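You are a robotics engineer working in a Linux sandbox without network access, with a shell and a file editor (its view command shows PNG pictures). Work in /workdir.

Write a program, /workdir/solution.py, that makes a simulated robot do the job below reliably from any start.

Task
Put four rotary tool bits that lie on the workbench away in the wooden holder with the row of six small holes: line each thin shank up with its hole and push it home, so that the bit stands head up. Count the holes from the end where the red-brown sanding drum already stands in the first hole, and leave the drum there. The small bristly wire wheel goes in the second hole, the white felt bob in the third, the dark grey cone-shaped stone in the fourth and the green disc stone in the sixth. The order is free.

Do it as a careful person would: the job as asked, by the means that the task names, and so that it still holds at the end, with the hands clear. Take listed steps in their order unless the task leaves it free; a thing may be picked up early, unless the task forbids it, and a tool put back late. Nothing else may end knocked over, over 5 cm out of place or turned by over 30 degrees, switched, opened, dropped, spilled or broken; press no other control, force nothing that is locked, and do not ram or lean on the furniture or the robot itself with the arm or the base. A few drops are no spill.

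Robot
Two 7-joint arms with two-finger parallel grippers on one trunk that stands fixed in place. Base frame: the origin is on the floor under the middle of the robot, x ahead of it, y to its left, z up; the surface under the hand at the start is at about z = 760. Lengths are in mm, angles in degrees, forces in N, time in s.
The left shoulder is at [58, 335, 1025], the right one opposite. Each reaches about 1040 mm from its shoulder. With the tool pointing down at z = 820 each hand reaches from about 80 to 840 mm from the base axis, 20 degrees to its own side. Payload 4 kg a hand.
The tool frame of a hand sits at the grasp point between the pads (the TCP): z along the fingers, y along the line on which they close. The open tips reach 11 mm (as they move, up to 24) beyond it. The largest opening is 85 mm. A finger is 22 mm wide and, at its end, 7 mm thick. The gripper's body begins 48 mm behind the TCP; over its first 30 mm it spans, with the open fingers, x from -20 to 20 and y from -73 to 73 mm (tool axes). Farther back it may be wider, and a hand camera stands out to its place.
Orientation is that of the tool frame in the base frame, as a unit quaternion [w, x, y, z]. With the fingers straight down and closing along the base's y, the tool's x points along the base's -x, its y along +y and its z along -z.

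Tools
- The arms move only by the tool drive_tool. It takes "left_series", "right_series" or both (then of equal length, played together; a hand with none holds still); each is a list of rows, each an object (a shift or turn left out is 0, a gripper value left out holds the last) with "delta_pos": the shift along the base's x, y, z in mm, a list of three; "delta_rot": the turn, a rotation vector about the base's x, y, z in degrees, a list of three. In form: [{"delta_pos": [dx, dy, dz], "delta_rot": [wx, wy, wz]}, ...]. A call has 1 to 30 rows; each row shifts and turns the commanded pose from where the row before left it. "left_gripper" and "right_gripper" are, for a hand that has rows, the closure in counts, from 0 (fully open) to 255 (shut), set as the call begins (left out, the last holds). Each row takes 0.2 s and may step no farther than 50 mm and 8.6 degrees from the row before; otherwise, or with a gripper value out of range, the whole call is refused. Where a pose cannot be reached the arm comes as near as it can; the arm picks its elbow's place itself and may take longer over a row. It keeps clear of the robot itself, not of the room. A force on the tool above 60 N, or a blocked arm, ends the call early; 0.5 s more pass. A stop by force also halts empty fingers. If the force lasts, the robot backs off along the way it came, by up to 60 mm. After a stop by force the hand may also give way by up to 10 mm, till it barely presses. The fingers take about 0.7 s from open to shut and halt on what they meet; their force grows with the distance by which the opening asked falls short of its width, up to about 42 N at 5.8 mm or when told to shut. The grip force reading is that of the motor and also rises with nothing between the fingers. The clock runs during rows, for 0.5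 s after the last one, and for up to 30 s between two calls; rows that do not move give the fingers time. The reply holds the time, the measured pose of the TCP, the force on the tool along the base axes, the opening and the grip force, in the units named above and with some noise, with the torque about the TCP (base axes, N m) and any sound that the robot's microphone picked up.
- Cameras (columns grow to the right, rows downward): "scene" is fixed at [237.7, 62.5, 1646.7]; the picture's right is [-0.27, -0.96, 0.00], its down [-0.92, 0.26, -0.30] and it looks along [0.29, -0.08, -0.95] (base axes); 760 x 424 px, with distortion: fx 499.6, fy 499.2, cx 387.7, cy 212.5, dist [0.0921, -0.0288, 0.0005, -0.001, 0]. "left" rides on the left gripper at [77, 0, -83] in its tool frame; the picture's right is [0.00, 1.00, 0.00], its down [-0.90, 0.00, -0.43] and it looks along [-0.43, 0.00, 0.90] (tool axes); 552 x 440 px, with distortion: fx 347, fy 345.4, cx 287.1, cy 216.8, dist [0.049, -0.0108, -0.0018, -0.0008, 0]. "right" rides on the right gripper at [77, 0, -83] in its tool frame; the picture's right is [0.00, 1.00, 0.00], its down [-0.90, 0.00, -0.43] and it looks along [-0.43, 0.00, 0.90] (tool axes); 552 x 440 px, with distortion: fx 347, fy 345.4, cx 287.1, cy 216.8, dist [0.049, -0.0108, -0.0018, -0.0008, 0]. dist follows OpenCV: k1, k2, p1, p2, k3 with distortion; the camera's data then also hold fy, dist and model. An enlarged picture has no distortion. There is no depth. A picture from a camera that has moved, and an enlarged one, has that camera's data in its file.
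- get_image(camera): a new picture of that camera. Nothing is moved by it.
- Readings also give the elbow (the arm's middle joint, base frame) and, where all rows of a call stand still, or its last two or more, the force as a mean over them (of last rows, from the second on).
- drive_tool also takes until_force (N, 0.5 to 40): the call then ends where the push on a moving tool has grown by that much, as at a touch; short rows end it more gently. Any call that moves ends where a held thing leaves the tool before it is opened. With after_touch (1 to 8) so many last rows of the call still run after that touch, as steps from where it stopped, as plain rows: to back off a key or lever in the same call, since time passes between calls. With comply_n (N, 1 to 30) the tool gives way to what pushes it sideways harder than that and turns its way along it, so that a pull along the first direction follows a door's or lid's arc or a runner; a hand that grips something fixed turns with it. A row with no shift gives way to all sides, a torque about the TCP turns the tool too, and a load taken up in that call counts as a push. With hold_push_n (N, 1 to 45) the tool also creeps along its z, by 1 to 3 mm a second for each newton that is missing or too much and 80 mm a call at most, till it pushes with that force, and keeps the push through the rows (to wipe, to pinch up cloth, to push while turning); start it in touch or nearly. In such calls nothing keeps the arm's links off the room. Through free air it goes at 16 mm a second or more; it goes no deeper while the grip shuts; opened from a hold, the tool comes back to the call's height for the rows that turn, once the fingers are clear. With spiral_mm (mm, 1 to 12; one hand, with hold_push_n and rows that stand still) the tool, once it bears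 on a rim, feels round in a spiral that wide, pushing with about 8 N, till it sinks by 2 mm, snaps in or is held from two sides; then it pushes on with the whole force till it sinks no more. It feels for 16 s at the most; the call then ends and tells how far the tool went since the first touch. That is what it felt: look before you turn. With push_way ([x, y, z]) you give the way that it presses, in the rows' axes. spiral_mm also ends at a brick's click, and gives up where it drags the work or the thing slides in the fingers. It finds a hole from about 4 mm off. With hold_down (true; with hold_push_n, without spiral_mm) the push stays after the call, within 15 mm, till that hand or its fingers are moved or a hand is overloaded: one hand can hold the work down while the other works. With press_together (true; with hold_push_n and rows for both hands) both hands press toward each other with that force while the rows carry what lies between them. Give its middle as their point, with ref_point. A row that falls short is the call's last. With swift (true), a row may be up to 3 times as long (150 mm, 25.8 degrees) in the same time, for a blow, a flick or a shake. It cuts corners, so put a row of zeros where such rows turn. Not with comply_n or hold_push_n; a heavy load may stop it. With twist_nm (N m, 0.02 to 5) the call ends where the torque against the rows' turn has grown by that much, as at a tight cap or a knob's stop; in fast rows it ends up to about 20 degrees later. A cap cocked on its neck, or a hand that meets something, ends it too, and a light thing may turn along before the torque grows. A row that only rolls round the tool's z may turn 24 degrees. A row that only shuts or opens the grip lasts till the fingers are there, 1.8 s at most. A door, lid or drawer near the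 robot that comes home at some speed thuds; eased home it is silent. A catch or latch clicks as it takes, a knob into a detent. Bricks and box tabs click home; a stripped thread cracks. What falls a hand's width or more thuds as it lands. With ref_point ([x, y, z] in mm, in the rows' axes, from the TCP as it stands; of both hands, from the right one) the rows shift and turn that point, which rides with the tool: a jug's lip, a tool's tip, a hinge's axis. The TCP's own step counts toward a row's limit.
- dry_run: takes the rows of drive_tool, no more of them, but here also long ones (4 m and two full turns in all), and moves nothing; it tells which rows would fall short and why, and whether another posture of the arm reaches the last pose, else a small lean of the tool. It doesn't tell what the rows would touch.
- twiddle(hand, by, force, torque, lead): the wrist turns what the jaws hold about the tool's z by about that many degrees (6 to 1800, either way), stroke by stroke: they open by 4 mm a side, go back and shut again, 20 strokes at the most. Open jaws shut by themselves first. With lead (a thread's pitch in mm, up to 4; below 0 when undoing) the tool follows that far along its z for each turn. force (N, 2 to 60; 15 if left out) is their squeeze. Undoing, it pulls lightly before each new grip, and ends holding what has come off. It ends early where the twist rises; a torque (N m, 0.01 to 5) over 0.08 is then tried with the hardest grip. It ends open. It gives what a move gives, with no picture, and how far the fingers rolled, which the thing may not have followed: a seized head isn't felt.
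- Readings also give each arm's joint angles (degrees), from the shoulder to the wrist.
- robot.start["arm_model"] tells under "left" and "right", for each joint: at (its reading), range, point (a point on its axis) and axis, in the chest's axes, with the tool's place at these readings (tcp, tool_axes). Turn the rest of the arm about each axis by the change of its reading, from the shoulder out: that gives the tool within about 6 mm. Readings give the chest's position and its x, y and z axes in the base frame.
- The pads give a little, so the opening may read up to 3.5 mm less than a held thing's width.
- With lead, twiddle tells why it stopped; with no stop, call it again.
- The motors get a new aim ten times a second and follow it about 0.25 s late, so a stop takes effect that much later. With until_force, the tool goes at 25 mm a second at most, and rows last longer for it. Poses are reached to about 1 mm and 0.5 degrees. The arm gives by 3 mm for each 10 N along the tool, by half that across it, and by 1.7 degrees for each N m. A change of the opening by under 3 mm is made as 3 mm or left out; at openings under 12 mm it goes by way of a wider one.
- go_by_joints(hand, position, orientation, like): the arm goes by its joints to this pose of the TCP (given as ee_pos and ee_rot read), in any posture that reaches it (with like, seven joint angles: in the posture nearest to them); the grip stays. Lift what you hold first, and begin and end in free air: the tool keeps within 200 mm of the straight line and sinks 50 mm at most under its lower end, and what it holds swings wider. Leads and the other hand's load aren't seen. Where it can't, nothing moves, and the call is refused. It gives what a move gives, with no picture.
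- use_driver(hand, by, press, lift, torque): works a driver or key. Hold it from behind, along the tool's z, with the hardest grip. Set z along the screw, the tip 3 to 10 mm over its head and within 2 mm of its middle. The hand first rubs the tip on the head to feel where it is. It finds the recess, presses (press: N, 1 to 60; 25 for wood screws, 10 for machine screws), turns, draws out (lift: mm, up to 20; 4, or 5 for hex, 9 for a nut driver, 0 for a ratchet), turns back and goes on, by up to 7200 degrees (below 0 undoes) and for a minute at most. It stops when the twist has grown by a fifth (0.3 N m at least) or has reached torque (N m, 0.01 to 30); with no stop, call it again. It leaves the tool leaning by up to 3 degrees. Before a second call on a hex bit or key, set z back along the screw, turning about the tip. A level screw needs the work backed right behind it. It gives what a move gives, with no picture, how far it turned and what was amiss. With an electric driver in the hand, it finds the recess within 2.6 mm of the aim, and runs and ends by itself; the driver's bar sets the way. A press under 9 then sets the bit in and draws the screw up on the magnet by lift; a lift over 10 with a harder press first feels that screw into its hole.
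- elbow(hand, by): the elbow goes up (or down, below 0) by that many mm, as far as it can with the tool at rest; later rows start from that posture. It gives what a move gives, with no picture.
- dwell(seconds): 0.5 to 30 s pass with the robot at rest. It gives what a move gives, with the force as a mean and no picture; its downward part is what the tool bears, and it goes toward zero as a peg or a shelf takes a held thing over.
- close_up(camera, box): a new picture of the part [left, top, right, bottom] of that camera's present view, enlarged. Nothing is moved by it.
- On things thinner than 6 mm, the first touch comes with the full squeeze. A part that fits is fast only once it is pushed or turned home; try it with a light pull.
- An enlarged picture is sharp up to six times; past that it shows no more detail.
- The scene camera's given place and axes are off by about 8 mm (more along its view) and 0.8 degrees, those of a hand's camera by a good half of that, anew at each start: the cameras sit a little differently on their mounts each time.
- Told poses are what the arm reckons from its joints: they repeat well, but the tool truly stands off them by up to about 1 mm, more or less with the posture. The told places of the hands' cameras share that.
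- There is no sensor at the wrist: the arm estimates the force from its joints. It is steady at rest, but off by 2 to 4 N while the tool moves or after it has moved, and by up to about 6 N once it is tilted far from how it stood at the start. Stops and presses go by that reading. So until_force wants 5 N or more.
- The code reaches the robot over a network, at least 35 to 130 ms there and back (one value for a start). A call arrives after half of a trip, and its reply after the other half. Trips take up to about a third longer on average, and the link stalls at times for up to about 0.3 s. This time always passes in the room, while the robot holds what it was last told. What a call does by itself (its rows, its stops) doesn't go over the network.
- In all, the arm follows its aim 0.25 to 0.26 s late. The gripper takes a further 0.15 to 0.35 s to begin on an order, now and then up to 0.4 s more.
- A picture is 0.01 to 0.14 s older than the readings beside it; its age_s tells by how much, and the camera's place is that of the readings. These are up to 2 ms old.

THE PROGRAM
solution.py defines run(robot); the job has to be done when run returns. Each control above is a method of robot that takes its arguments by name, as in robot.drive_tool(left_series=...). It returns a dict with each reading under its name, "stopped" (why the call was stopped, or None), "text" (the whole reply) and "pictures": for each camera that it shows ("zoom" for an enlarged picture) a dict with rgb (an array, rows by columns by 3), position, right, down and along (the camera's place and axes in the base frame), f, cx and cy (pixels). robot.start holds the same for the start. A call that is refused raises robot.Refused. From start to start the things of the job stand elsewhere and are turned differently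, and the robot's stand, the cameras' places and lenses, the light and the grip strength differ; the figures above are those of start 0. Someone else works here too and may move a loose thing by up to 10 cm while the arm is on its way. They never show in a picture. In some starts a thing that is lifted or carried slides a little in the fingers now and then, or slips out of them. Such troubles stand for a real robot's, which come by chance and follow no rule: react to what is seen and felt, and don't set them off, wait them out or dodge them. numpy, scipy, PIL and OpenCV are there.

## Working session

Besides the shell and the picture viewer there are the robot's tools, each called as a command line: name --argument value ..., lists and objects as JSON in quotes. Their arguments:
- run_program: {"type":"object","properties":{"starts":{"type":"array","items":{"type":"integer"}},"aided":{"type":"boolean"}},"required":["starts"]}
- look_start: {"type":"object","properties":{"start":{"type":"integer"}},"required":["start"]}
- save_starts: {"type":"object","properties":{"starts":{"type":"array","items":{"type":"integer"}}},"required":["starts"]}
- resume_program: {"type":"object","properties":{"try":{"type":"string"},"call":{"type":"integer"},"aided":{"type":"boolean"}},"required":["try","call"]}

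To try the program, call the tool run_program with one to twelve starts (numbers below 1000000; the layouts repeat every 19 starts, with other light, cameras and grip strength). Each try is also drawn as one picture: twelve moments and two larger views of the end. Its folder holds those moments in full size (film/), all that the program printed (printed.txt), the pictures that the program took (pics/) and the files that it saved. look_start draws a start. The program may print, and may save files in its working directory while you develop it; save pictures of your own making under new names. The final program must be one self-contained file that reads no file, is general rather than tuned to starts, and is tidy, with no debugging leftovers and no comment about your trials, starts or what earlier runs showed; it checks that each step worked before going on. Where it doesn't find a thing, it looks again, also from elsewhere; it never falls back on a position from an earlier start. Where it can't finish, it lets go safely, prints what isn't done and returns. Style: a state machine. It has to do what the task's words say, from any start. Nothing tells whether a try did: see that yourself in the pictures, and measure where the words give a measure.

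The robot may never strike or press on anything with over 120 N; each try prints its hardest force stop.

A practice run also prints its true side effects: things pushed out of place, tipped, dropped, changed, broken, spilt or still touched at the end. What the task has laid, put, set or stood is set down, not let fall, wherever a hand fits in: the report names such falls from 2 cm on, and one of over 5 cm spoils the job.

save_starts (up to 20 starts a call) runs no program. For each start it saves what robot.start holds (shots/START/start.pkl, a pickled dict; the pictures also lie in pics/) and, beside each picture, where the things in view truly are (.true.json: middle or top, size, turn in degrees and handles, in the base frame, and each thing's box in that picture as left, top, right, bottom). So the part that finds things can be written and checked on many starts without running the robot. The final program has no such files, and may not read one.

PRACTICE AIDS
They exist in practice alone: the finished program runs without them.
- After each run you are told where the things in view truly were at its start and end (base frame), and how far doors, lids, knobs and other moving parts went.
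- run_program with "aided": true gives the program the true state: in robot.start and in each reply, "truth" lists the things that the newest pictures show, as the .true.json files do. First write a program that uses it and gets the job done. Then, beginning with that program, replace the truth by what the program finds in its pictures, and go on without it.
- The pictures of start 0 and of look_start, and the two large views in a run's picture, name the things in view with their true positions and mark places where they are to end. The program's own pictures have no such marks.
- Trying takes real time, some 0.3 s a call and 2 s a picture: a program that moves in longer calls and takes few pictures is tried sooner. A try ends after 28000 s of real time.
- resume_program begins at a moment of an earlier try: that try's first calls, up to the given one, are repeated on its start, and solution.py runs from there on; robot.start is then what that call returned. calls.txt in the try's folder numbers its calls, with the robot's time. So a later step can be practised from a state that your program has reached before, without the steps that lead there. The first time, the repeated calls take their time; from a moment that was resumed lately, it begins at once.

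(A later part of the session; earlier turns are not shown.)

run_program --starts '[3,5,6,7,8,9]'

```text
start 3: the program ran to its end; ended at 460 s after 314 calls; force stops 0; side effects: none; picture: runs/019_start3/film.png
truly, at the start (base frame, mm): wire brush wheel middle [353.0, 324.0, 779.0], turned -56.0 degrees; bit holder second hole top [590.0, 148.0, 765.0], turned -90.0 degrees; felt polishing bob middle [470.0, 120.0, 766.0], turned 0.0 degrees; bit holder third hole top [590.0, 116.0, 765.0], turned -90.0 degrees; cone grinding stone middle [505.0, 0.0, 765.0], turned -90.0 degrees; bit holder fourth hole top [590.0, 84.0, 765.0], turned -90.0 degrees; disc grinding stone middle [548.0, -120.0, 766.0], turned -90.0 degrees; bit holder sixth hole top [590.0, 20.0, 765.0], turned -90.0 degrees; sanding drum middle [590.0, 180.0, 786.0], turned -90.0 degrees; bit holder middle [590.0, 100.0, 771.0], turned -90.0 degrees; wood scrap middle [655.0, -220.0, 769.0], turned -70.0 degrees; rotary tool speed dial middle [754.0, 39.0, 816.0], turned to 120.0 degrees (shut 0.0, open 180.0); engraving burr middle [479.0, -400.0, 762.0], turned -90.0 degrees; rotary tool cord middle [726.0, 447.0, 767.0]; drill bit middle [521.0, -410.0, 761.0], turned -90.0 degrees; rotary tool power switch middle [762.0, 6.0, 815.0], slid to 0.0 (shut 0.0, open 13.0)
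truly, at the end (base frame, mm): wire brush wheel middle [590.0, 148.0, 784.0], turned -168.0 degrees; bit holder second hole top [590.0, 148.0, 765.0], turned -90.0 degrees; felt polishing bob middle [590.0, 116.0, 785.0], turned -168.0 degrees; bit holder third hole top [590.0, 116.0, 765.0], turned -90.0 degrees; cone grinding stone middle [590.0, 84.0, 790.0], turned 1.0 degrees; bit holder fourth hole top [590.0, 84.0, 765.0], turned -90.0 degrees; disc grinding stone middle [590.0, 20.0, 784.0], turned -26.0 degrees; bit holder sixth hole top [590.0, 20.0, 765.0], turned -90.0 degrees; pencil middle [430.0, -500.0, 764.0], turned -90.0 degrees; engraving burr middle [479.0, -400.0, 762.0], turned -90.0 degrees; drill bit middle [521.0, -410.0, 761.0], turned -90.0 degrees; g clamp screw bar middle [643.0, -534.0, 771.0], turned to 0.0 degrees (shut 0.0, open -200.0); pine offcut middle [660.0, -360.0, 769.0], turned -87.0 degrees; sanding drum middle [590.0, 180.0, 786.0], turned -90.0 degrees; g clamp pad middle [643.0, -609.0, 771.0], slid to 0.0 (shut -39.0, open 39.0); rotary tool cord middle [726.0, 447.0, 767.0]
truly, parts that move: rotary tool speed dial turns from 0 (shut) to 180 (open) degrees: 120 at the start, 120 to 120 on the way, 120 at the end; rotary tool power switch slides from 0 (shut) to 13 (open) mm: 0 at the start, 0 to 0 on the way, 0 at the end; g clamp screw bar turns from 0 (shut) to -200 (open) degrees: 0 at the start, 0 to 0 on the way, 0 at the end; g clamp pad slides from -39 (shut) to 39 (open) mm: 0 at the start, 0 to 0 on the way, 0 at the end; shaft lock button slides from 0 (shut) to 3 (open) mm: -0 at the start, -0 to -0 on the way, -0 at the end; depth guide thumb screw turns from 0 (shut) to 180 (open) degrees: 0 at the start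, 0 to 0 on the way, 0 at the end; depth guide bell slides from 0 (shut) to 12 (open) mm: -0 at the start, -0 to -0 on the way, -0 at the end
the wire wheel stands in hole 2
the felt bob stands in hole 3
the cone stone stands in hole 4
the disc stone stands in hole 6

start 5: the program ran to its end; ended at 490 s after 336 calls; force stops 0; side effects: none; picture: runs/019_start5/film.png
truly, at the start (base frame, mm): wire brush wheel middle [552.0, 378.0, 779.0], turned 63.0 degrees; bit holder second hole top [590.0, 148.0, 765.0], turned -90.0 degrees; felt polishing bob middle [470.0, 120.0, 766.0], turned 0.0 degrees; bit holder third hole top [590.0, 116.0, 765.0], turned -90.0 degrees; cone grinding stone middle [505.0, 0.0, 765.0], turned -90.0 degrees; bit holder fourth hole top [590.0, 84.0, 765.0], turned -90.0 degrees; disc grinding stone middle [548.0, -120.0, 766.0], turned -90.0 degrees; bit holder sixth hole top [590.0, 20.0, 765.0], turned -90.0 degrees; sanding drum middle [590.0, 180.0, 786.0], turned -90.0 degrees; wood scrap middle [655.0, -220.0, 769.0], turned -70.0 degrees; rotary tool cord middle [726.0, 447.0, 767.0]; depth guide thumb screw middle [789.0, -102.0, 819.0], turned to 0.0 degrees (shut 0.0, open 180.0); shaft lock button middle [782.0, -74.0, 806.0], slid to -0.0 (shut 0.0, open 3.0); rotary tool power switch middle [762.0, 6.0, 815.0], slid to 0.0 (shut 0.0, open 13.0); bit holder middle [590.0, 100.0, 771.0], turned -90.0 degrees; depth guide bell middle [793.0, -119.0, 793.0], slid to -0.0 (shut 0.0, open 12.0)
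truly, at the end (base frame, mm): wire brush wheel middle [590.0, 148.0, 784.0], turned 4.0 degrees; bit holder second hole top [590.0, 148.0, 765.0], turned -90.0 degrees; felt polishing bob middle [591.0, 116.0, 785.0], turned -174.0 degrees; bit holder third hole top [590.0, 116.0, 765.0], turned -90.0 degrees; cone grinding stone middle [590.0, 84.0, 790.0], turned 2.0 degrees; bit holder fourth hole top [590.0, 84.0, 765.0], turned -90.0 degrees; disc grinding stone middle [591.0, 20.0, 784.0], turned -19.0 degrees; bit holder sixth hole top [590.0, 20.0, 765.0], turned -90.0 degrees; pencil middle [430.0, -500.0, 764.0], turned -90.0 degrees; engraving burr middle [479.0, -400.0, 762.0], turned -90.0 degrees; drill bit middle [521.0, -410.0, 761.0], turned -90.0 degrees; g clamp screw bar middle [643.0, -534.0, 771.0], turned to 0.0 degrees (shut 0.0, open -200.0); pine offcut middle [660.0, -360.0, 769.0], turned -87.0 degrees; sanding drum middle [590.0, 180.0, 786.0], turned -90.0 degrees; g clamp pad middle [643.0, -609.0, 771.0], slid to 0.0 (shut -39.0, open 39.0); rotary tool cord middle [726.0, 447.0, 767.0]
truly, parts that move: depth guide thumb screw turns from 0 (shut) to 180 (open) degrees: 0 at the start, 0 to 0 on the way, 0 at the end; shaft lock button slides from 0 (shut) to 3 (open) mm: -0 at the start, -0 to -0 on the way, -0 at the end; rotary tool power switch slides from 0 (shut) to 13 (open) mm: 0 at the start, 0 to 0 on the way, 0 at the end; depth guide bell slides from 0 (shut) to 12 (open) mm: -0 at the start, -0 to -0 on the way, -0 at the end; rotary tool speed dial turns from 0 (shut) to 180 (open) degrees: 120 at the start, 120 to 120 on the way, 120 at the end; g clamp screw bar turns from 0 (shut) to -200 (open) degrees: 0 at the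 start, 0 to 0 on the way, 0 at the end; g clamp pad slides from -39 (shut) to 39 (open) mm: 0 at the start, 0 to 0 on the way, 0 at the end
the wire wheel stands in hole 2
the felt bob stands in hole 3
the cone stone stands in hole 4
the disc stone stands in hole 6

start 6: the program ran to its end; ended at 563 s after 492 calls; force stops 0; side effects: none; picture: runs/019_start6/film.png
truly, at the start (base frame, mm): wire brush wheel middle [526.0, 294.0, 779.0], turned 3.0 degrees; bit holder second hole top [590.0, 98.0, 765.0], turned -90.0 degrees; felt polishing bob middle [470.0, 70.0, 766.0], turned 0.0 degrees; bit holder third hole top [590.0, 66.0, 765.0], turned -90.0 degrees; cone grinding stone middle [505.0, -50.0, 765.0], turned -90.0 degrees; bit holder fourth hole top [590.0, 34.0, 765.0], turned -90.0 degrees; disc grinding stone middle [548.0, -170.0, 766.0], turned -90.0 degrees; bit holder sixth hole top [590.0, -30.0, 765.0], turned -90.0 degrees; wood scrap middle [655.0, -270.0, 769.0], turned -70.0 degrees; sanding drum middle [590.0, 130.0, 786.0], turned -90.0 degrees; bit holder middle [590.0, 50.0, 771.0], turned -90.0 degrees; depth guide thumb screw middle [789.0, -152.0, 819.0], turned to 0.0 degrees (shut 0.0, open 180.0); rotary tool power switch middle [762.0, -44.0, 815.0], slid to 0.0 (shut 0.0, open 13.0); shaft lock button middle [782.0, -124.0, 806.0], slid to -0.0 (shut 0.0, open 3.0); rotary tool speed dial middle [754.0, -11.0, 816.0], turned to 120.0 degrees (shut 0.0, open 180.0); depth guide middle [789.0, -150.0, 789.0], turned -166.0 degrees
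truly, at the end (base frame, mm): wire brush wheel middle [591.0, 98.0, 784.0], turned -116.0 degrees; bit holder second hole top [591.0, 98.0, 765.0], turned -90.0 degrees; felt polishing bob middle [591.0, 66.0, 785.0], turned -174.0 degrees; bit holder third hole top [591.0, 66.0, 765.0], turned -90.0 degrees; cone grinding stone middle [592.0, 35.0, 791.0], turned -12.0 degrees; bit holder fourth hole top [590.0, 34.0, 765.0], turned -90.0 degrees; disc grinding stone middle [590.0, -30.0, 784.0], turned 22.0 degrees; bit holder sixth hole top [590.0, -30.0, 765.0], turned -90.0 degrees; engraving burr middle [479.0, -450.0, 762.0], turned -90.0 degrees; drill bit middle [521.0, -460.0, 761.0], turned -90.0 degrees; pencil middle [430.0, -550.0, 764.0], turned -90.0 degrees; pine offcut middle [660.0, -410.0, 769.0], turned -87.0 degrees; g clamp screw bar middle [643.0, -584.0, 771.0], turned to 0.0 degrees (shut 0.0, open -200.0); wood scrap middle [655.0, -270.0, 769.0], turned -70.0 degrees; rotary tool cord middle [726.0, 397.0, 767.0]; sanding drum middle [591.0, 130.0, 786.0], turned -90.0 degrees
truly, parts that move: depth guide thumb screw turns from 0 (shut) to 180 (open) degrees: 0 at the start, 0 to 0 on the way, 0 at the end; rotary tool power switch slides from 0 (shut) to 13 (open) mm: 0 at the start, 0 to 0 on the way, 0 at the end; shaft lock button slides from 0 (shut) to 3 (open) mm: -0 at the start, -0 to -0 on the way, -0 at the end; rotary tool speed dial turns from 0 (shut) to 180 (open) degrees: 120 at the start, 120 to 120 on the way, 120 at the end; depth guide bell slides from 0 (shut) to 12 (open) mm: -0 at the start, -0 to -0 on the way, -0 at the end; g clamp screw bar turns from 0 (shut) to -200 (open) degrees: 0 at the start, 0 to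 0 on the way, 0 at the end
the wire wheel stands in hole 2
the felt bob stands in hole 3
the cone stone stands in hole 4
the disc stone stands in hole 6
the cone stone stands in hole 4
the cone stone stands in hole 4
the cone stone stands in hole 4
the cone stone stands in hole 4
the cone stone stands in hole 4
the cone stone stands in hole 4
the cone stone stands in hole 4
the cone stone stands in hole 4

start 7: the program ran to its end; ended at 449 s after 311 calls; force stops 0; side effects: none; picture: runs/019_start7/film.png
truly, at the start (base frame, mm): wire brush wheel middle [444.0, 306.0, 779.0], turned 36.0 degrees; bit holder second hole top [590.0, 98.0, 765.0], turned -90.0 degrees; felt polishing bob middle [470.0, 70.0, 766.0], turned 0.0 degrees; bit holder third hole top [590.0, 66.0, 765.0], turned -90.0 degrees; cone grinding stone middle [505.0, -50.0, 765.0], turned -90.0 degrees; bit holder fourth hole top [590.0, 34.0, 765.0], turned -90.0 degrees; disc grinding stone middle [548.0, -170.0, 766.0], turned -90.0 degrees; bit holder sixth hole top [590.0, -30.0, 765.0], turned -90.0 degrees; sanding drum middle [590.0, 130.0, 786.0], turned -90.0 degrees; wood scrap middle [655.0, -270.0, 769.0], turned -70.0 degrees; bit holder middle [590.0, 50.0, 771.0], turned -90.0 degrees; rotary tool power switch middle [762.0, -44.0, 815.0], slid to 0.0 (shut 0.0, open 13.0); depth guide thumb screw middle [789.0, -152.0, 819.0], turned to 0.0 degrees (shut 0.0, open 180.0); shaft lock button middle [782.0, -124.0, 806.0], slid to -0.0 (shut 0.0, open 3.0); rotary tool speed dial middle [754.0, -11.0, 816.0], turned to 120.0 degrees (shut 0.0, open 180.0); rotary tool middle [763.0, -47.0, 786.0], turned -166.0 degrees
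truly, at the end (base frame, mm): wire brush wheel middle [589.0, 98.0, 784.0], turned -85.0 degrees; bit holder second hole top [590.0, 98.0, 765.0], turned -90.0 degrees; felt polishing bob middle [590.0, 66.0, 785.0], turned -170.0 degrees; bit holder third hole top [590.0, 66.0, 765.0], turned -90.0 degrees; cone grinding stone middle [589.0, 33.0, 790.0], turned -2.0 degrees; bit holder fourth hole top [590.0, 34.0, 765.0], turned -90.0 degrees; disc grinding stone middle [590.0, -30.0, 784.0], turned 2.0 degrees; bit holder sixth hole top [590.0, -30.0, 765.0], turned -90.0 degrees; engraving burr middle [479.0, -450.0, 762.0], turned -90.0 degrees; drill bit middle [521.0, -460.0, 761.0], turned -90.0 degrees; pencil middle [430.0, -550.0, 764.0], turned -90.0 degrees; pine offcut middle [660.0, -410.0, 769.0], turned -87.0 degrees; g clamp screw bar middle [643.0, -584.0, 771.0], turned to 0.0 degrees (shut 0.0, open -200.0); wood scrap middle [655.0, -270.0, 769.0], turned -70.0 degrees; rotary tool cord middle [726.0, 397.0, 767.0]; g clamp pad middle [643.0, -659.0, 771.0], slid to 0.0 (shut -39.0, open 39.0)
truly, parts that move: rotary tool power switch slides from 0 (shut) to 13 (open) mm: 0 at the start, 0 to 0 on the way, 0 at the end; depth guide thumb screw turns from 0 (shut) to 180 (open) degrees: 0 at the start, 0 to 0 on the way, 0 at the end; shaft lock button slides from 0 (shut) to 3 (open) mm: -0 at the start, -0 to -0 on the way, -0 at the end; rotary tool speed dial turns from 0 (shut) to 180 (open) degrees: 120 at the start, 120 to 120 on the way, 120 at the end; g clamp screw bar turns from 0 (shut) to -200 (open) degrees: 0 at the start, 0 to 0 on the way, 0 at the end; g clamp pad slides from -39 (shut) to 39 (open) mm: 0 at the start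, 0 to 0 on the way, 0 at the end; depth guide bell slides from 0 (shut) to 12 (open) mm: -0 at the start, -0 to -0 on the way, -0 at the end
the wire wheel stands in hole 2
the felt bob stands in hole 3
the cone stone stands in hole 4
the disc stone stands in hole 6

start 8: the program ran to its end; ended at 605 s after 389 calls; force stops 0; side effects: none; picture: runs/019_start8/film.png
truly, at the start (base frame, mm): wire brush wheel middle [581.0, 393.0, 779.0], turned 170.0 degrees; bit holder second hole top [590.0, 148.0, 765.0], turned -90.0 degrees; felt polishing bob middle [470.0, 120.0, 766.0], turned 0.0 degrees; bit holder third hole top [590.0, 116.0, 765.0], turned -90.0 degrees; cone grinding stone middle [505.0, 0.0, 765.0], turned -90.0 degrees; bit holder fourth hole top [590.0, 84.0, 765.0], turned -90.0 degrees; disc grinding stone middle [548.0, -120.0, 766.0], turned -90.0 degrees; bit holder sixth hole top [590.0, 20.0, 765.0], turned -90.0 degrees; sanding drum middle [590.0, 180.0, 786.0], turned -90.0 degrees; bit holder middle [590.0, 100.0, 771.0], turned -90.0 degrees; wood scrap middle [655.0, -220.0, 769.0], turned -70.0 degrees; rotary tool power switch middle [762.0, 6.0, 815.0], slid to 0.0 (shut 0.0, open 13.0); rotary tool speed dial middle [754.0, 39.0, 816.0], turned to 120.0 degrees (shut 0.0, open 180.0); depth guide thumb screw middle [789.0, -102.0, 819.0], turned to 0.0 degrees (shut 0.0, open 180.0); shaft lock button middle [782.0, -74.0, 806.0], slid to -0.0 (shut 0.0, open 3.0); rotary tool cord middle [726.0, 447.0, 767.0]
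truly, at the end (base frame, mm): wire brush wheel middle [590.0, 147.0, 784.0], turned 111.0 degrees; bit holder second hole top [590.0, 148.0, 765.0], turned -90.0 degrees; felt polishing bob middle [591.0, 115.0, 785.0], turned -166.0 degrees; bit holder third hole top [590.0, 116.0, 765.0], turned -90.0 degrees; cone grinding stone middle [590.0, 84.0, 790.0], turned -160.0 degrees; bit holder fourth hole top [590.0, 84.0, 765.0], turned -90.0 degrees; disc grinding stone middle [591.0, 20.0, 784.0], turned -2.0 degrees; bit holder sixth hole top [590.0, 20.0, 765.0], turned -90.0 degrees; engraving burr middle [479.0, -400.0, 762.0], turned -90.0 degrees; pencil middle [430.0, -500.0, 764.0], turned -90.0 degrees; drill bit middle [521.0, -410.0, 761.0], turned -90.0 degrees; g clamp screw bar middle [643.0, -534.0, 771.0], turned to 0.0 degrees (shut 0.0, open -200.0); pine offcut middle [660.0, -360.0, 769.0], turned -87.0 degrees; sanding drum middle [590.0, 180.0, 786.0], turned -90.0 degrees; g clamp pad middle [643.0, -609.0, 771.0], slid to 0.0 (shut -39.0, open 39.0); rotary tool cord middle [726.0, 447.0, 767.0]
truly, parts that move: rotary tool power switch slides from 0 (shut) to 13 (open) mm: 0 at the start, 0 to 0 on the way, 0 at the end; rotary tool speed dial turns from 0 (shut) to 180 (open) degrees: 120 at the start, 120 to 120 on the way, 120 at the end; depth guide thumb screw turns from 0 (shut) to 180 (open) degrees: 0 at the start, 0 to 0 on the way, 0 at the end; shaft lock button slides from 0 (shut) to 3 (open) mm: -0 at the start, -0 to -0 on the way, -0 at the end; depth guide bell slides from 0 (shut) to 12 (open) mm: -0 at the start, -0 to -0 on the way, -0 at the end; g clamp screw bar turns from 0 (shut) to -200 (open) degrees: 0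 at the start, 0 to 0 on the way, 0 at the end; g clamp pad slides from -39 (shut) to 39 (open) mm: 0 at the start, 0 to 0 on the way, 0 at the end
the wire wheel stands in hole 2
the felt bob stands in hole 3
the cone stone stands in hole 4
the disc stone stands in hole 6

start 9: the program ran to its end; ended at 619 s after 527 calls; force stops 0; side effects: none; picture: runs/019_start9/film.png
truly, at the start (base frame, mm): wire brush wheel middle [334.0, 5.0, 779.0], turned 52.0 degrees; bit holder second hole top [540.0, 98.0, 765.0], turned -90.0 degrees; felt polishing bob middle [420.0, 70.0, 766.0], turned 0.0 degrees; bit holder third hole top [540.0, 66.0, 765.0], turned -90.0 degrees; cone grinding stone middle [455.0, -50.0, 765.0], turned -90.0 degrees; bit holder fourth hole top [540.0, 34.0, 765.0], turned -90.0 degrees; disc grinding stone middle [498.0, -170.0, 766.0], turned -90.0 degrees; bit holder sixth hole top [540.0, -30.0, 765.0], turned -90.0 degrees; sanding drum middle [540.0, 130.0, 786.0], turned -90.0 degrees; bit holder middle [540.0, 50.0, 771.0], turned -90.0 degrees; wood scrap middle [605.0, -270.0, 769.0], turned -70.0 degrees; depth guide thumb screw middle [739.0, -152.0, 819.0], turned to 0.0 degrees (shut 0.0, open 180.0); rotary tool speed dial middle [704.0, -11.0, 816.0], turned to 120.0 degrees (shut 0.0, open 180.0); shaft lock button middle [732.0, -124.0, 806.0], slid to -0.0 (shut 0.0, open 3.0); rotary tool cord middle [676.0, 397.0, 767.0]; pine offcut middle [610.0, -410.0, 769.0], turned -87.0 degrees
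truly, at the end (base frame, mm): wire brush wheel middle [541.0, 97.0, 784.0], turned -39.0 degrees; bit holder second hole top [541.0, 98.0, 765.0], turned -90.0 degrees; felt polishing bob middle [541.0, 66.0, 785.0], turned 69.0 degrees; bit holder third hole top [541.0, 66.0, 765.0], turned -90.0 degrees; cone grinding stone middle [540.0, 33.0, 790.0], turned 8.0 degrees; bit holder fourth hole top [540.0, 34.0, 765.0], turned -90.0 degrees; disc grinding stone middle [541.0, -30.0, 784.0], turned 8.0 degrees; bit holder sixth hole top [540.0, -30.0, 765.0], turned -90.0 degrees; engraving burr middle [429.0, -450.0, 762.0], turned -90.0 degrees; drill bit middle [471.0, -460.0, 761.0], turned -90.0 degrees; pencil middle [380.0, -550.0, 764.0], turned -90.0 degrees; pine offcut middle [610.0, -410.0, 769.0], turned -87.0 degrees; g clamp screw bar middle [593.0, -584.0, 771.0], turned to 0.0 degrees (shut 0.0, open -200.0); wood scrap middle [605.0, -270.0, 769.0], turned -70.0 degrees; rotary tool cord middle [676.0, 397.0, 767.0]; g clamp pad middle [593.0, -659.0, 771.0], slid to 0.0 (shut -39.0, open 39.0)
truly, parts that move: depth guide thumb screw turns from 0 (shut) to 180 (open) degrees: 0 at the start, 0 to 0 on the way, 0 at the end; rotary tool speed dial turns from 0 (shut) to 180 (open) degrees: 120 at the start, 120 to 120 on the way, 120 at the end; shaft lock button slides from 0 (shut) to 3 (open) mm: -0 at the start, -0 to -0 on the way, -0 at the end; g clamp screw bar turns from 0 (shut) to -200 (open) degrees: 0 at the start, 0 to 0 on the way, 0 at the end; rotary tool power switch slides from 0 (shut) to 13 (open) mm: 0 at the start, 0 to 0 on the way, 0 at the end; g clamp pad slides from -39 (shut) to 39 (open) mm: 0 at the start, 0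 to 0 on the way, 0 at the end; depth guide bell slides from 0 (shut) to 12 (open) mm: -0 at the start, -0 to -0 on the way, -0 at the end
the wire wheel stands in hole 2
carry: go_by_joints was refused: it found no way there; nothing moved
replan: the felt bob slipped out of the fingers
the felt bob stands in hole 3
the cone stone stands in hole 4
the disc stone stands in hole 6
the cone stone stands in hole 4
the cone stone stands in hole 4
the cone stone stands in hole 4
the cone stone stands in hole 4
the cone stone stands in hole 4
the cone stone stands in hole 4
the cone stone stands in hole 4
the cone stone stands in hole 4
```

```bash
cd /workdir; cat > dev/summ.py <<'EOF'
import sys,glob,re
for d in sorted(glob.glob(f'/workdir/runs/{sys.argv[1]}*')):
    L=open(d+'/log.txt').read().split('\n'); out=[]
    st=''
    for i,l in enumerate(L):
        if l.startswith('=='): st=l.split()[1]; 
        if l.startswith('## ') and 'stands in' not in l: out.append(l[3:90])
        if l.startswith('  seen'):
            v=[float(x) for x in re.search(r'dtip \[(.*?)\]',l).group(1).split()]; t=float(re.search(r'tilt ([\d.]+)',l).group(1))
            if max(map(abs,v))>3.5 or t>3: out.append(l[2:110])
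        if l.startswith('== push_home'):
            n=0
            for m in L[i+1:]:
                if m.startswith('=='): break
                n+= "until_force': 6" in m
            if n>1: out.append(f'rim x{n-1} '+l[13:])
        if l.startswith('  offset') and ('None' in l or max(abs(float(x)) for x in re.search(r'\[(.*?)\]',l).group(1).split())>1.8): out.append(l[2:])
        if 'SOUND' in l: out.append(st+' '+l.split()[0]+' '+l[l.index('SOUND'):][:60])
    nf=sum(l.startswith('== find') for l in L)
    print(d.split('/')[-1],'pics',sum('close_up' in l for l in L),'swings',sum(' go_by ' in l for l in L),'finds',nf,'inspects',sum(l.startswith('== inspect') for l in L))
    for o in out: print('    ',o)
EOF
python dev/summ.py 019; grep -v close_up runs/019_start9/log.txt | cut -c1-330 | grep -B12 -A32 "carry: go_by"
```

```text
019_start3 pics 67 swings 3 finds 8 inspects 1
019_start5 pics 74 swings 1 finds 8 inspects 1
019_start6 pics 172 swings 2 finds 16 inspects 9
     rim x1 wire wheel tip [-0.91  0.01 10.65]
019_start7 pics 70 swings 0 finds 8 inspects 1
019_start8 pics 81 swings 5 finds 9 inspects 1
     rim x1 wire wheel tip [-0.61 -0.63 11.26]
     rim x1 cone stone tip [-1.12  0.38 10.84]
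019_start9 pics 192 swings 1 finds 17 inspects 9
     rim x1 wire wheel tip [-0.54 -0.7  11.4 ]
     carry: go_by_joints was refused: it found no way there; nothing moved
     replan: the felt bob slipped out of the fingers
     seen dhead [-0.06  0.24  0.02] dtip [-1.5   2.35  0.11] tip [-1.35  2.61 11.52] tilt 4.2 plain [0.71, 0.56]
146 t211.0 drive r 3 {} [419.4  48.3 833.1] [-89. 115.] gap 24.8 F [-2.1 -0.8 -0.6] J [ 175  -52  120  108   49   30 -166]  
147 t214.3 drive r 10 {'until_force': 6.0} [419.1  47.4 793.2] [-90. 115.] gap 24.8 F [-1.4 -1.1  0.7] J [ 176  -58  121  110   62   29 -176]  
148 t216.9 drive r 10 {'until_force': 6.0} [420.   47.  786.4] [-90. 115.] gap 24.8 F [-2.8 -1.2  1.8] J [ 176  -59  121  110   62   29 -175]  
149 t218.5 drive r 1 {} [421.   46.5 787.6] [-89. 115.] gap 24.8 F [-1.   0.5 -0.6] J [ 176  -59  121  109   62   29 -175]  
150 t219.4 drive r 2 {} [420.7  46.4 790. ] [-89. 115.] gap 24.8 F [-2.   0.1 -1.9] J [ 175  -58  121  109   61   29 -175]  
151 t220.7 drive r 1 {'right_gripper': 255} [420.8  46.4 790. ] [-89. 115.] gap 11.6 F [-0.9 -0.2 -2. ] J [ 175  -59  120  109   61   30 -174]  
152 t222.2 drive r 5 {} [420.7  46.4 820.5] [-89. 115.] gap 11.6 F [-0.6 -0.3 -2.1] J [ 173  -57  115  108   58   34 -172]  
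== carry felt bob 
153 t223.4 drive r 3 {} [420.4  46.1 885.7] [-89. 115.] gap 11.6 F [-0.1 -0.4 -2.2] J [ 170  -53  107  105   50   42 -168]  
154 dry right hand would fall short: row 1, 2, 3, 4, 5, 6, 7, 8, 9, 10, 11, 12 (row 1: joint 1, 7 at its end (1 is at the shoulder); short by 3.0 mm and 6.0 degrees; another posture of the arm reaches the las
155 dry right hand would fall short: row 1, 2, 3, 4, 5, 6, 7, 8, 9, 10, 11, 12, 13, 14, 15, 16 (row 1: joint 1, 7 at its end (1 is at the shoulder); short by 3.0 mm and 6.0 degrees; another posture of the arm
156 t225.4 drive r 6 {} [ 420.9   45.9 1010.4] [-89. 115.] gap 11.6 F [-2.   0.6 -2. ] J [ 166  -46   94   94   39   60 -163]  
## carry: go_by_joints was refused: it found no way there; nothing moved
== recover felt bob 
== replan felt bob 
159 t229.3 drive r 17 {} [ 430.2 -408.5  920.6] [14. 77.] gap 0.0 F [-1.   1.4  0.6] J [113 -75  62 123  71  95 -47] stopped in row 16 (right hand): the held thing left the tool; the commanded pose is now the measured one 
160 t230.6 drive r 4 {} [ 430.  -408.3 1010.7] [14. 77.] gap 0.0 F [-0.7  0.7 -1.6] J [112 -66  54 112  62 100 -42]  
161 t240.2 go_by r 0 {'hand': 'right'} [ 430.2 -430.2 1009.8] [20. 75.] gap 0.0 F [0.7 2.7 0.5] J [-86  26 -86 109  24  57  13]  
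162 t241.8 drive r 5 {} [ 428.9 -429.7  915. ] [20. 75.] gap 0.0 F [-1.5  0.8 -0.1] J [-75  30 -70 120  33  40   6]  
## replan: the felt bob slipped out of the fingers
== recover felt bob 
163 t243.6 drive r 1 {'right_gripper': 0} [ 429.8 -429.5  914.9] [20. 75.] gap 85.3 F [-1.2  1.4 -0.9] J [-74  30 -70 120  34  40   6]  
165 t245.1 drive r 4 {} [ 429.9 -429.1 1010.1] [20. 75.] gap 85.3 F [-2.2 -0.1  1.1] J [-86  26 -86 109  24  57  14]  
167 t247.9 drive l 11 {} [482.   72.2 937.7] [-20.  78.] gap 85.3 F [-1.2  1.2 -2. ] J [ 20  25 -18  99  15  46 -25]  
  holder Holder(first_hole=array([539.5 , 130.03, 782.81]), direction=-89.90951014739873) [0.67, 0.61]
== find felt bob 
170 t251.1 drive l 11 {} [ 429.7  430.6 1010. ] [-20.  75.] gap 85.3 F [ 1.  -0.2 -1.5] J [-31   5  -8 110 -12  54  49]  
172 t252.9 drive r 5 {} [ 352.9 -495.4  980.7] [40. 51.] gap 85.3 F [-1.6  0.7 -0.3] J [-116   59 -102  118   31   55   46]  
  fit felt bob 1 [ 376.92 -485.64  780.62] az -71 el -78 ['0.42 0.90']
  fit felt bob 1 [ 523.41 -382.08  780.81] az 115 el 10 ['0.88 0.68']
177 t256.2 drive r 5 {} [ 451.7 -464.5  884.6] [50. 52.] gap 85.3 F [-2.7 -1.5 -0.1] J [-91  65 -83 114  41  44  47]  
178 t257.2 drive r 2 {} [ 451.4 -464.6  866.6] [50. 52.] gap 85.3 F [-2.6 -0.4  1.2] J [-91  67 -82 115  45  43  46]  
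  fit felt bob 1 [ 525.57 -381.77  781.73] az 115 el 15 ['0.83 0.64']
180 t258.6 drive r 1 {} [ 451.8 -464.   886. ] [50. 52.] gap 85.3 F [-1.7  0.4 -0.1] J [-91  66 -84 114  42  44  46]  
182 t262.3 drive r 15 {} [ 485.3 -349.6  884.9] [140.  85.] gap 85.3 F [-1.8 -1.6  0.4] J [-47  60 -85  99  57  81  92]  
  fit felt bob 2 [ 530.79 -376.95  768.64] az 110 el 3 ['0.86 0.69', '0.87 0.61']
== take felt bob 
185 t266.2 drive r 6 {} [ 529.4 -373.3  885.1] [110. 110.] gap 85.3 F [-0.4 -0.7 -2.4] J [-32  50 -69 102  68  78  51]  
186 t267.2 drive r 2 {} [ 528.5 -374.3  868.1] [110. 110.] gap 85.3 F [-0.4  1.1 -0.4] J [-32  51 -67 103  70  76  49]  
  offset [ 0.66  1.11 -0.  ] 0.86 0.51
188 t268.9 drive r 1 {'right_gripper': 180} [ 528.8 -373.1  868.2] [110. 110.] gap 24.8 F [-0.3  0.6 -2. ] J [-32  51 -67 103  70  76  49]  
189 t270.1 drive r 3 {} [ 530.1 -372.5  833.2] [110. 110.] gap 24.8 F [ 0.9  1.4 -0.2] J [-30  55 -65 105  74  74  46]  
190 t272.9 drive r 11 {'until_force': 6.0} [ 530.3 -373.   793.7] [110. 110.] gap 24.8 F [-1.8  0.3 -1.3] J [-29  58 -61 106  78  71  42]  
191 t275.5 drive r 10 {'until_force': 6.0} [ 530.3 -372.8  786. ] [110. 110.] gap 24.8 F [ 0.3 -0.3  2.7] J [-28  59 -60 106  79  71  41]  
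192 t276.5 drive r 2 {} [ 530.1 -372.8  788. ] [110. 110.] gap 24.8 F [-2.6  0.8 -2.3] J [-28  59 -60 106  79  71  41]  
```

```bash
cd /workdir && grep -A7 "== inspect" runs/019_start6/log.txt | head -8 | cut -c1-150; grep -A7 "== inspect" runs/019_start9/log.txt | head -8| cut -c1-150; grep -v "close_up\|dry" runs/019_start8/log.txt | cut -c1-190 | sed -n '/== push_home cone/,/== take disc/p' | head -50
```

```text
== inspect disc stone 
366 dry right hand would fall short: row 9, 10, 11, 12, 13, 14, 15, 16, 17, 18, 19, 20, 21, 22, 23, 24, 25 (row 9: joint 6, 7 at its end (1 is at the 
368 t458.3 drive r 26 {} [ 430.4 -429.4 1008.9] [20. 75.] gap 85.1 F [ 1.   0.1 -0.1] J [-57   8 -37 109  -6  53  43]  
370 t461.2 drive l 11 {} [529.9  73.2 939.8] [-20.  77.] gap 85.1 F [-0.4 -2.4  0.9] J [ -2  38 -53  91  41  58 -42]  
371 close_up {'camera': 'left', 'box': [109, 63, 323, 233]}
372 close_up {'camera': 'left', 'box': [156, 46, 370, 216]}
373 close_up {'camera': 'left', 'box': [200, 25, 422, 202]}
374 close_up {'camera': 'left', 'box': [297, 0, 517, 176]}
== inspect disc stone 
363 dry right hand would fall short: row 10, 11, 12, 13, 14, 15, 16, 17, 18, 19, 20, 21, 22, 23, 24, 25 (row 10: joint 6, 7 at its end (1 is at the sh
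365 t503.9 drive r 26 {} [ 428.2 -430.3 1009. ] [20. 75.] gap 85.3 F [-0.9  1.3  0.5] J [-85  19 -77 109  14  54  23]  
367 t507.0 drive l 11 {} [483.3  73.3 939. ] [-20.  78.] gap 85.3 F [ 1.5 -0.4 -2.5] J [ 22  24 -15  99  13  46 -24]  
368 close_up {'camera': 'left', 'box': [112, 63, 325, 233]}
369 close_up {'camera': 'left', 'box': [158, 46, 371, 216]}
370 close_up {'camera': 'left', 'box': [202, 25, 423, 201]}
371 close_up {'camera': 'left', 'box': [298, 0, 519, 176]}
== push_home cone stone tip [-1.12  0.38 10.84]
248 t363.8 drive r 22 {'until_force': 6.0} [589.3  66.3 827.5] [90. 19.] gap 16.0 F [-1.4  2.6  0.7] J [-23 104 -91  83  48  34  62] stopped in row 11 (right hand): the force on the tool cha
249 t365.4 drive r 5 {} [589.6  66.  827.4] [90. 19.] gap 16.0 F [-2.6  2.9  2.4] J [-23 105 -91  83  47  35  63]  
250 t369.1 drive r 15 {'until_force': 6.0} [591.1  65.7 810.7] [90. 19.] gap 16.0 F [-1.   2.1 -0.4] J [-23 106 -90  82  48  35  64] stopped in row 15 (right hand): the force on the tool cha
251 t371.2 drive r 7 {'until_force': 12.0} [591.1  65.4 810.5] [90. 18.] gap 16.0 F [-2.1  1.2  8. ] J [-23 106 -91  82  47  35  65]  
252 t372.0 drive r 1 {} [591.2  65.6 810.7] [90. 19.] gap 16.0 F [-0.6  2.3  1.6] J [-23 106 -90  82  47  35  64]  
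== let_go cone stone tip [  0.72  -0.37 -14.89]
253 t373.2 drive r 1 {'right_gripper': 171} [591.   65.4 809.6] [90. 19.] gap 27.6 F [-0.8  1.5 -1. ] J [-22 106 -90  82  48  34  64]  
254 t374.8 drive r 5 {} [591.   65.5 839.9] [90. 19.] gap 27.6 F [-1.3  2.1 -1.3] J [-23 102 -90  83  46  34  62]  
255 t376.6 drive l 6 {} [533.  300.3 973. ] [120. 145.] gap 85.3 F [ 2.9  1.9 -4.5] J [107 -45 116 115 -27  34 -77]  
257 t382.4 drive l 25 {} [ 430.6  430.3 1009.4] [-20.  75.] gap 85.3 F [ 2.1  1.2 -2.1] J [ 86 -24  89 112  22  56  15]  
258 t384.0 elbow l 0 {'hand': 'left', 'by': 300.0} [ 430.3  429.8 1009.3] [-20.  75.] gap 85.3 F [ 2.2  1.3 -1. ] J [ 89 -12 105 112   3  53  35]  
259 t385.1 drive r 2 {} [590.4  65.8 884.4] [90. 19.] gap 27.6 F [-0.8  2.4 -1. ] J [-23  97 -91  84  44  34  58]  
260 t386.5 drive r 1 {'right_gripper': 0} [590.4  65.8 884.8] [90. 19.] gap 85.3 F [-0.7  2.5 -0.5] J [-23  98 -92  84  44  34  58]  
== find cone stone 
262 t389.0 drive r 7 {} [536.1  13.5 897.6] [50. 36.] gap 85.3 F [-1.1  2.2 -0.7] J [  2  39 -33 124   9 -27  20]  
  fit cone stone 1 [593.84  86.77 801.68] az -130 el 82 ['0.93 0.62']
266 t392.7 drive r 10 {} [520.5 109.7 890.8] [-19.  22.] gap 85.3 F [-1.4  1.6  2. ] J [ 63  60 -14  80 -96 -82  41]  
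  fit cone stone 2 [590.66  83.3  810.2 ] az 90 el 89 ['0.92 0.30', '0.92 0.24']
== take cone stone 
269 t400.7 drive r 15 {} [ 429.5 -430.1 1009.7] [20. 75.] gap 85.3 F [0.8 1.4 1.2] J [ -71   64 -121  109 -118  -94  150]  
270 t411.0 go_by r 0 {'hand': 'right'} [ 430.  -430.3 1009.8] [20. 75.] gap 85.3 F [0.1 2.1 0.6] J [-86  26 -86 109  24  56  13]  
272 t414.7 drive l 14 {} [592.   82.6 906.1] [-120.   90.] gap 85.3 F [ 1.5  0.  -1.2] J [175 -60 111  68  54  84  64]  
273 t415.6 elbow l 0 {'hand': 'left', 'by': 300.0} [592.   82.9 906.4] [-120.   90.] gap 85.3 F [ 1.4  0.1 -1.3] J [175 -60 111  68  54  84  64]  
  offset [ 0.87 -0.49  0.  ] 0.92 0.30
275 t417.4 drive l 1 {'left_gripper': 171} [592.   83.  906.4] [-120.   90.] gap 27.6 F [ 1.4  0.1 -1.3] J [175 -60 111  68  54  84  64]  
276 t418.6 drive l 3 {} [591.7  83.1 871.8] [-120.   90.] gap 27.6 F [0.5 0.3 0.2] J [175 -62 112  71  56  80  62]  
277 t421.2 drive l 10 {'until_force': 6.0} [591.6  82.2 832.3] [-120.   90.] gap 27.6 F [ 0.2 -0.2 -0.9] J [175 -65 114  73  58  77  61]  
278 t423.0 drive l 6 {'until_force': 6.0} [591.8  82.4 827.1] [-120.   90.] gap 27.6 F [-0.2 -0.1 -0.7] J [175 -65 114  73  59  77  60]  
279 t424.6 drive l 1 {'left_gripper': 255} [591.7  82.4 827.2] [-120.   90.] gap 16.4 F [-0.3 -0.1 -0.6] J [175 -65 114  73  59  77  60]  
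280 t426.2 drive l 5 {} [591.6  82.1 857.3] [-120.   90.] gap 16.4 F [ 1.4 -0.4 -2.1] J [175 -63 112  72  57  80  62]  
== carry cone stone 
281 t427.3 drive l 2 {} [591.7  82.4 885.3] [-120.   90.] gap 16.4 F [ 0.6  0.1 -1.3] J [175 -62 111  70  56  83  63]  
284 t433.7 drive l 28 {} [591.7  85.4 904.1] [90. 90.] gap 16.4 F [ 1.   0.8 -1.3] J [ 175  -59  113   69   52   83 -145]  
285 t434.6 elbow l 0 {'hand': 'left', 'by': 300.0} [591.6  85.3 904.1] [90. 90.] gap 16.4 F [ 1.   0.7 -1.3] J [ 175  -59  113   69   52   83 -145]  
287 t440.4 drive r 25 {} [473.2 -43.8 928.3] [-175.  119.] gap 85.3 F [-0.4  0.6  0.9] J [ -1  49 -81 111  84  74  76]  
288 t442.4 drive r 7 {} [472.7  76.9 867.7] [-175.  119.] gap 85.3 F [0.8 0.8 0.8] J [ 19  59 -70  97  89  77  71]  
290 t445.3 drive l 11 {'until_force': 6.0} [591.9  85.  852.1] [90. 90.] gap 16.4 F [1.  1.  0.3] J [ 175  -62  115   73   55   77 -147]  
291 t446.3 drive l 2 {} [592.2  85.3 852.2] [90. 90.] gap 16.4 F [ 1.3  0.8 -0.3] J [ 175  -62  115   72   55   77 -148]  
== line_up cone stone 
294 t449.3 drive r 9 {} [531.  -15.3 915.3] [-120.  145.] gap 85.3 F [-0.8  2.8  0.3] J [-29  62 -75 122 135  23 105]  
  seen dhead [-0.31 -0.03 -0.01] dtip [ 0.66 -0.19  0.  ] tip [ 1.85  0.78 11.55] tilt 1.3 plain [0.83, 0.81]
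296 t450.8 drive l 2 {} [591.3  84.9 851.9] [90. 90.] gap 16.4 F [ 1.1  0.5 -0.9] J [ 175  -64  113   71   56   80 -148]  
== push_home cone stone tip [-0.2   0.83 11.15]
297 t455.5 drive l 22 {'until_force': 6.0} [591.7  84.2 827.1] [90. 90.] gap 16.4 F [1.5 1.  0.8] J [ 175  -66  114   72   58   77 -149] stopped in row 20 (left hand): the force on the tool 
298 t457.5 drive l 7 {'until_force': 12.0} [592.1  84.2 826.9] [90. 90.] gap 16.4 F [0.9 0.1 9.6] J [ 175  -66  114   72   58   77 -149]  
299 t458.3 drive l 1 {} [591.5  84.8 827. ] [90. 90.] gap 16.4 F [ 1.4 -0.3  0.6] J [ 175  -66  114   72   58   77 -149]  
== let_go cone stone tip [  0.08   0.65 -13.75]
300 t459.5 drive l 1 {'left_gripper': 171} [591.6  84.7 826.9] [90. 90.] gap 28.0 F [ 1.4 -0.2  0. ] J [ 175  -66  114   72   58   77 -149]  
301 t461.1 drive l 5 {} [591.5  84.  856.7] [90. 90.] gap 28.0 F [ 0.7 -0.1 -0.8] J [ 175  -64  113   71   56   80 -148]  
```

```bash
cd /workdir; ls dev dev/src runs; wc -l dev/src/*.py; cat dev/src/1_base.py dev/src/2_view.py
```

```text
dev:
__pycache__
build.sh
kin.py
lib.py
mont.py
offl.py
shk.py
show.py
sol.py
stub.py
summ.py
t1.py
t2.py
t3.py
t4.py
t5.py
t6.py
t7.py
t8.py
wrap.py

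runs:
002_start0
003_start0
004_start0
005_start0
006_start0
007_start0
008_start1
010_start1
010_start13
010_start4
011_start1
011_start10
011_start13
011_start18
011_start21
011_start4
012_start0
013_start0
014_start0
015_start0
016_start0
017_start1
017_start2
017_start3
017_start4
018_start2
019_start3
019_start5
019_start6
019_start7
019_start8
019_start9ls: cannot access 'dev/src': No such file or directory
wc: 'dev/src/*.py': No such file or directory
cat: dev/src/1_base.py: No such file or directory
cat: dev/src/2_view.py: No such file or directory
```

```bash
cd /workdir; cat dev/src/3_bits.py dev/src/5_arm.py
```

```text
cat: dev/src/3_bits.py: No such file or directory
cat: dev/src/5_arm.py: No such file or directory
```

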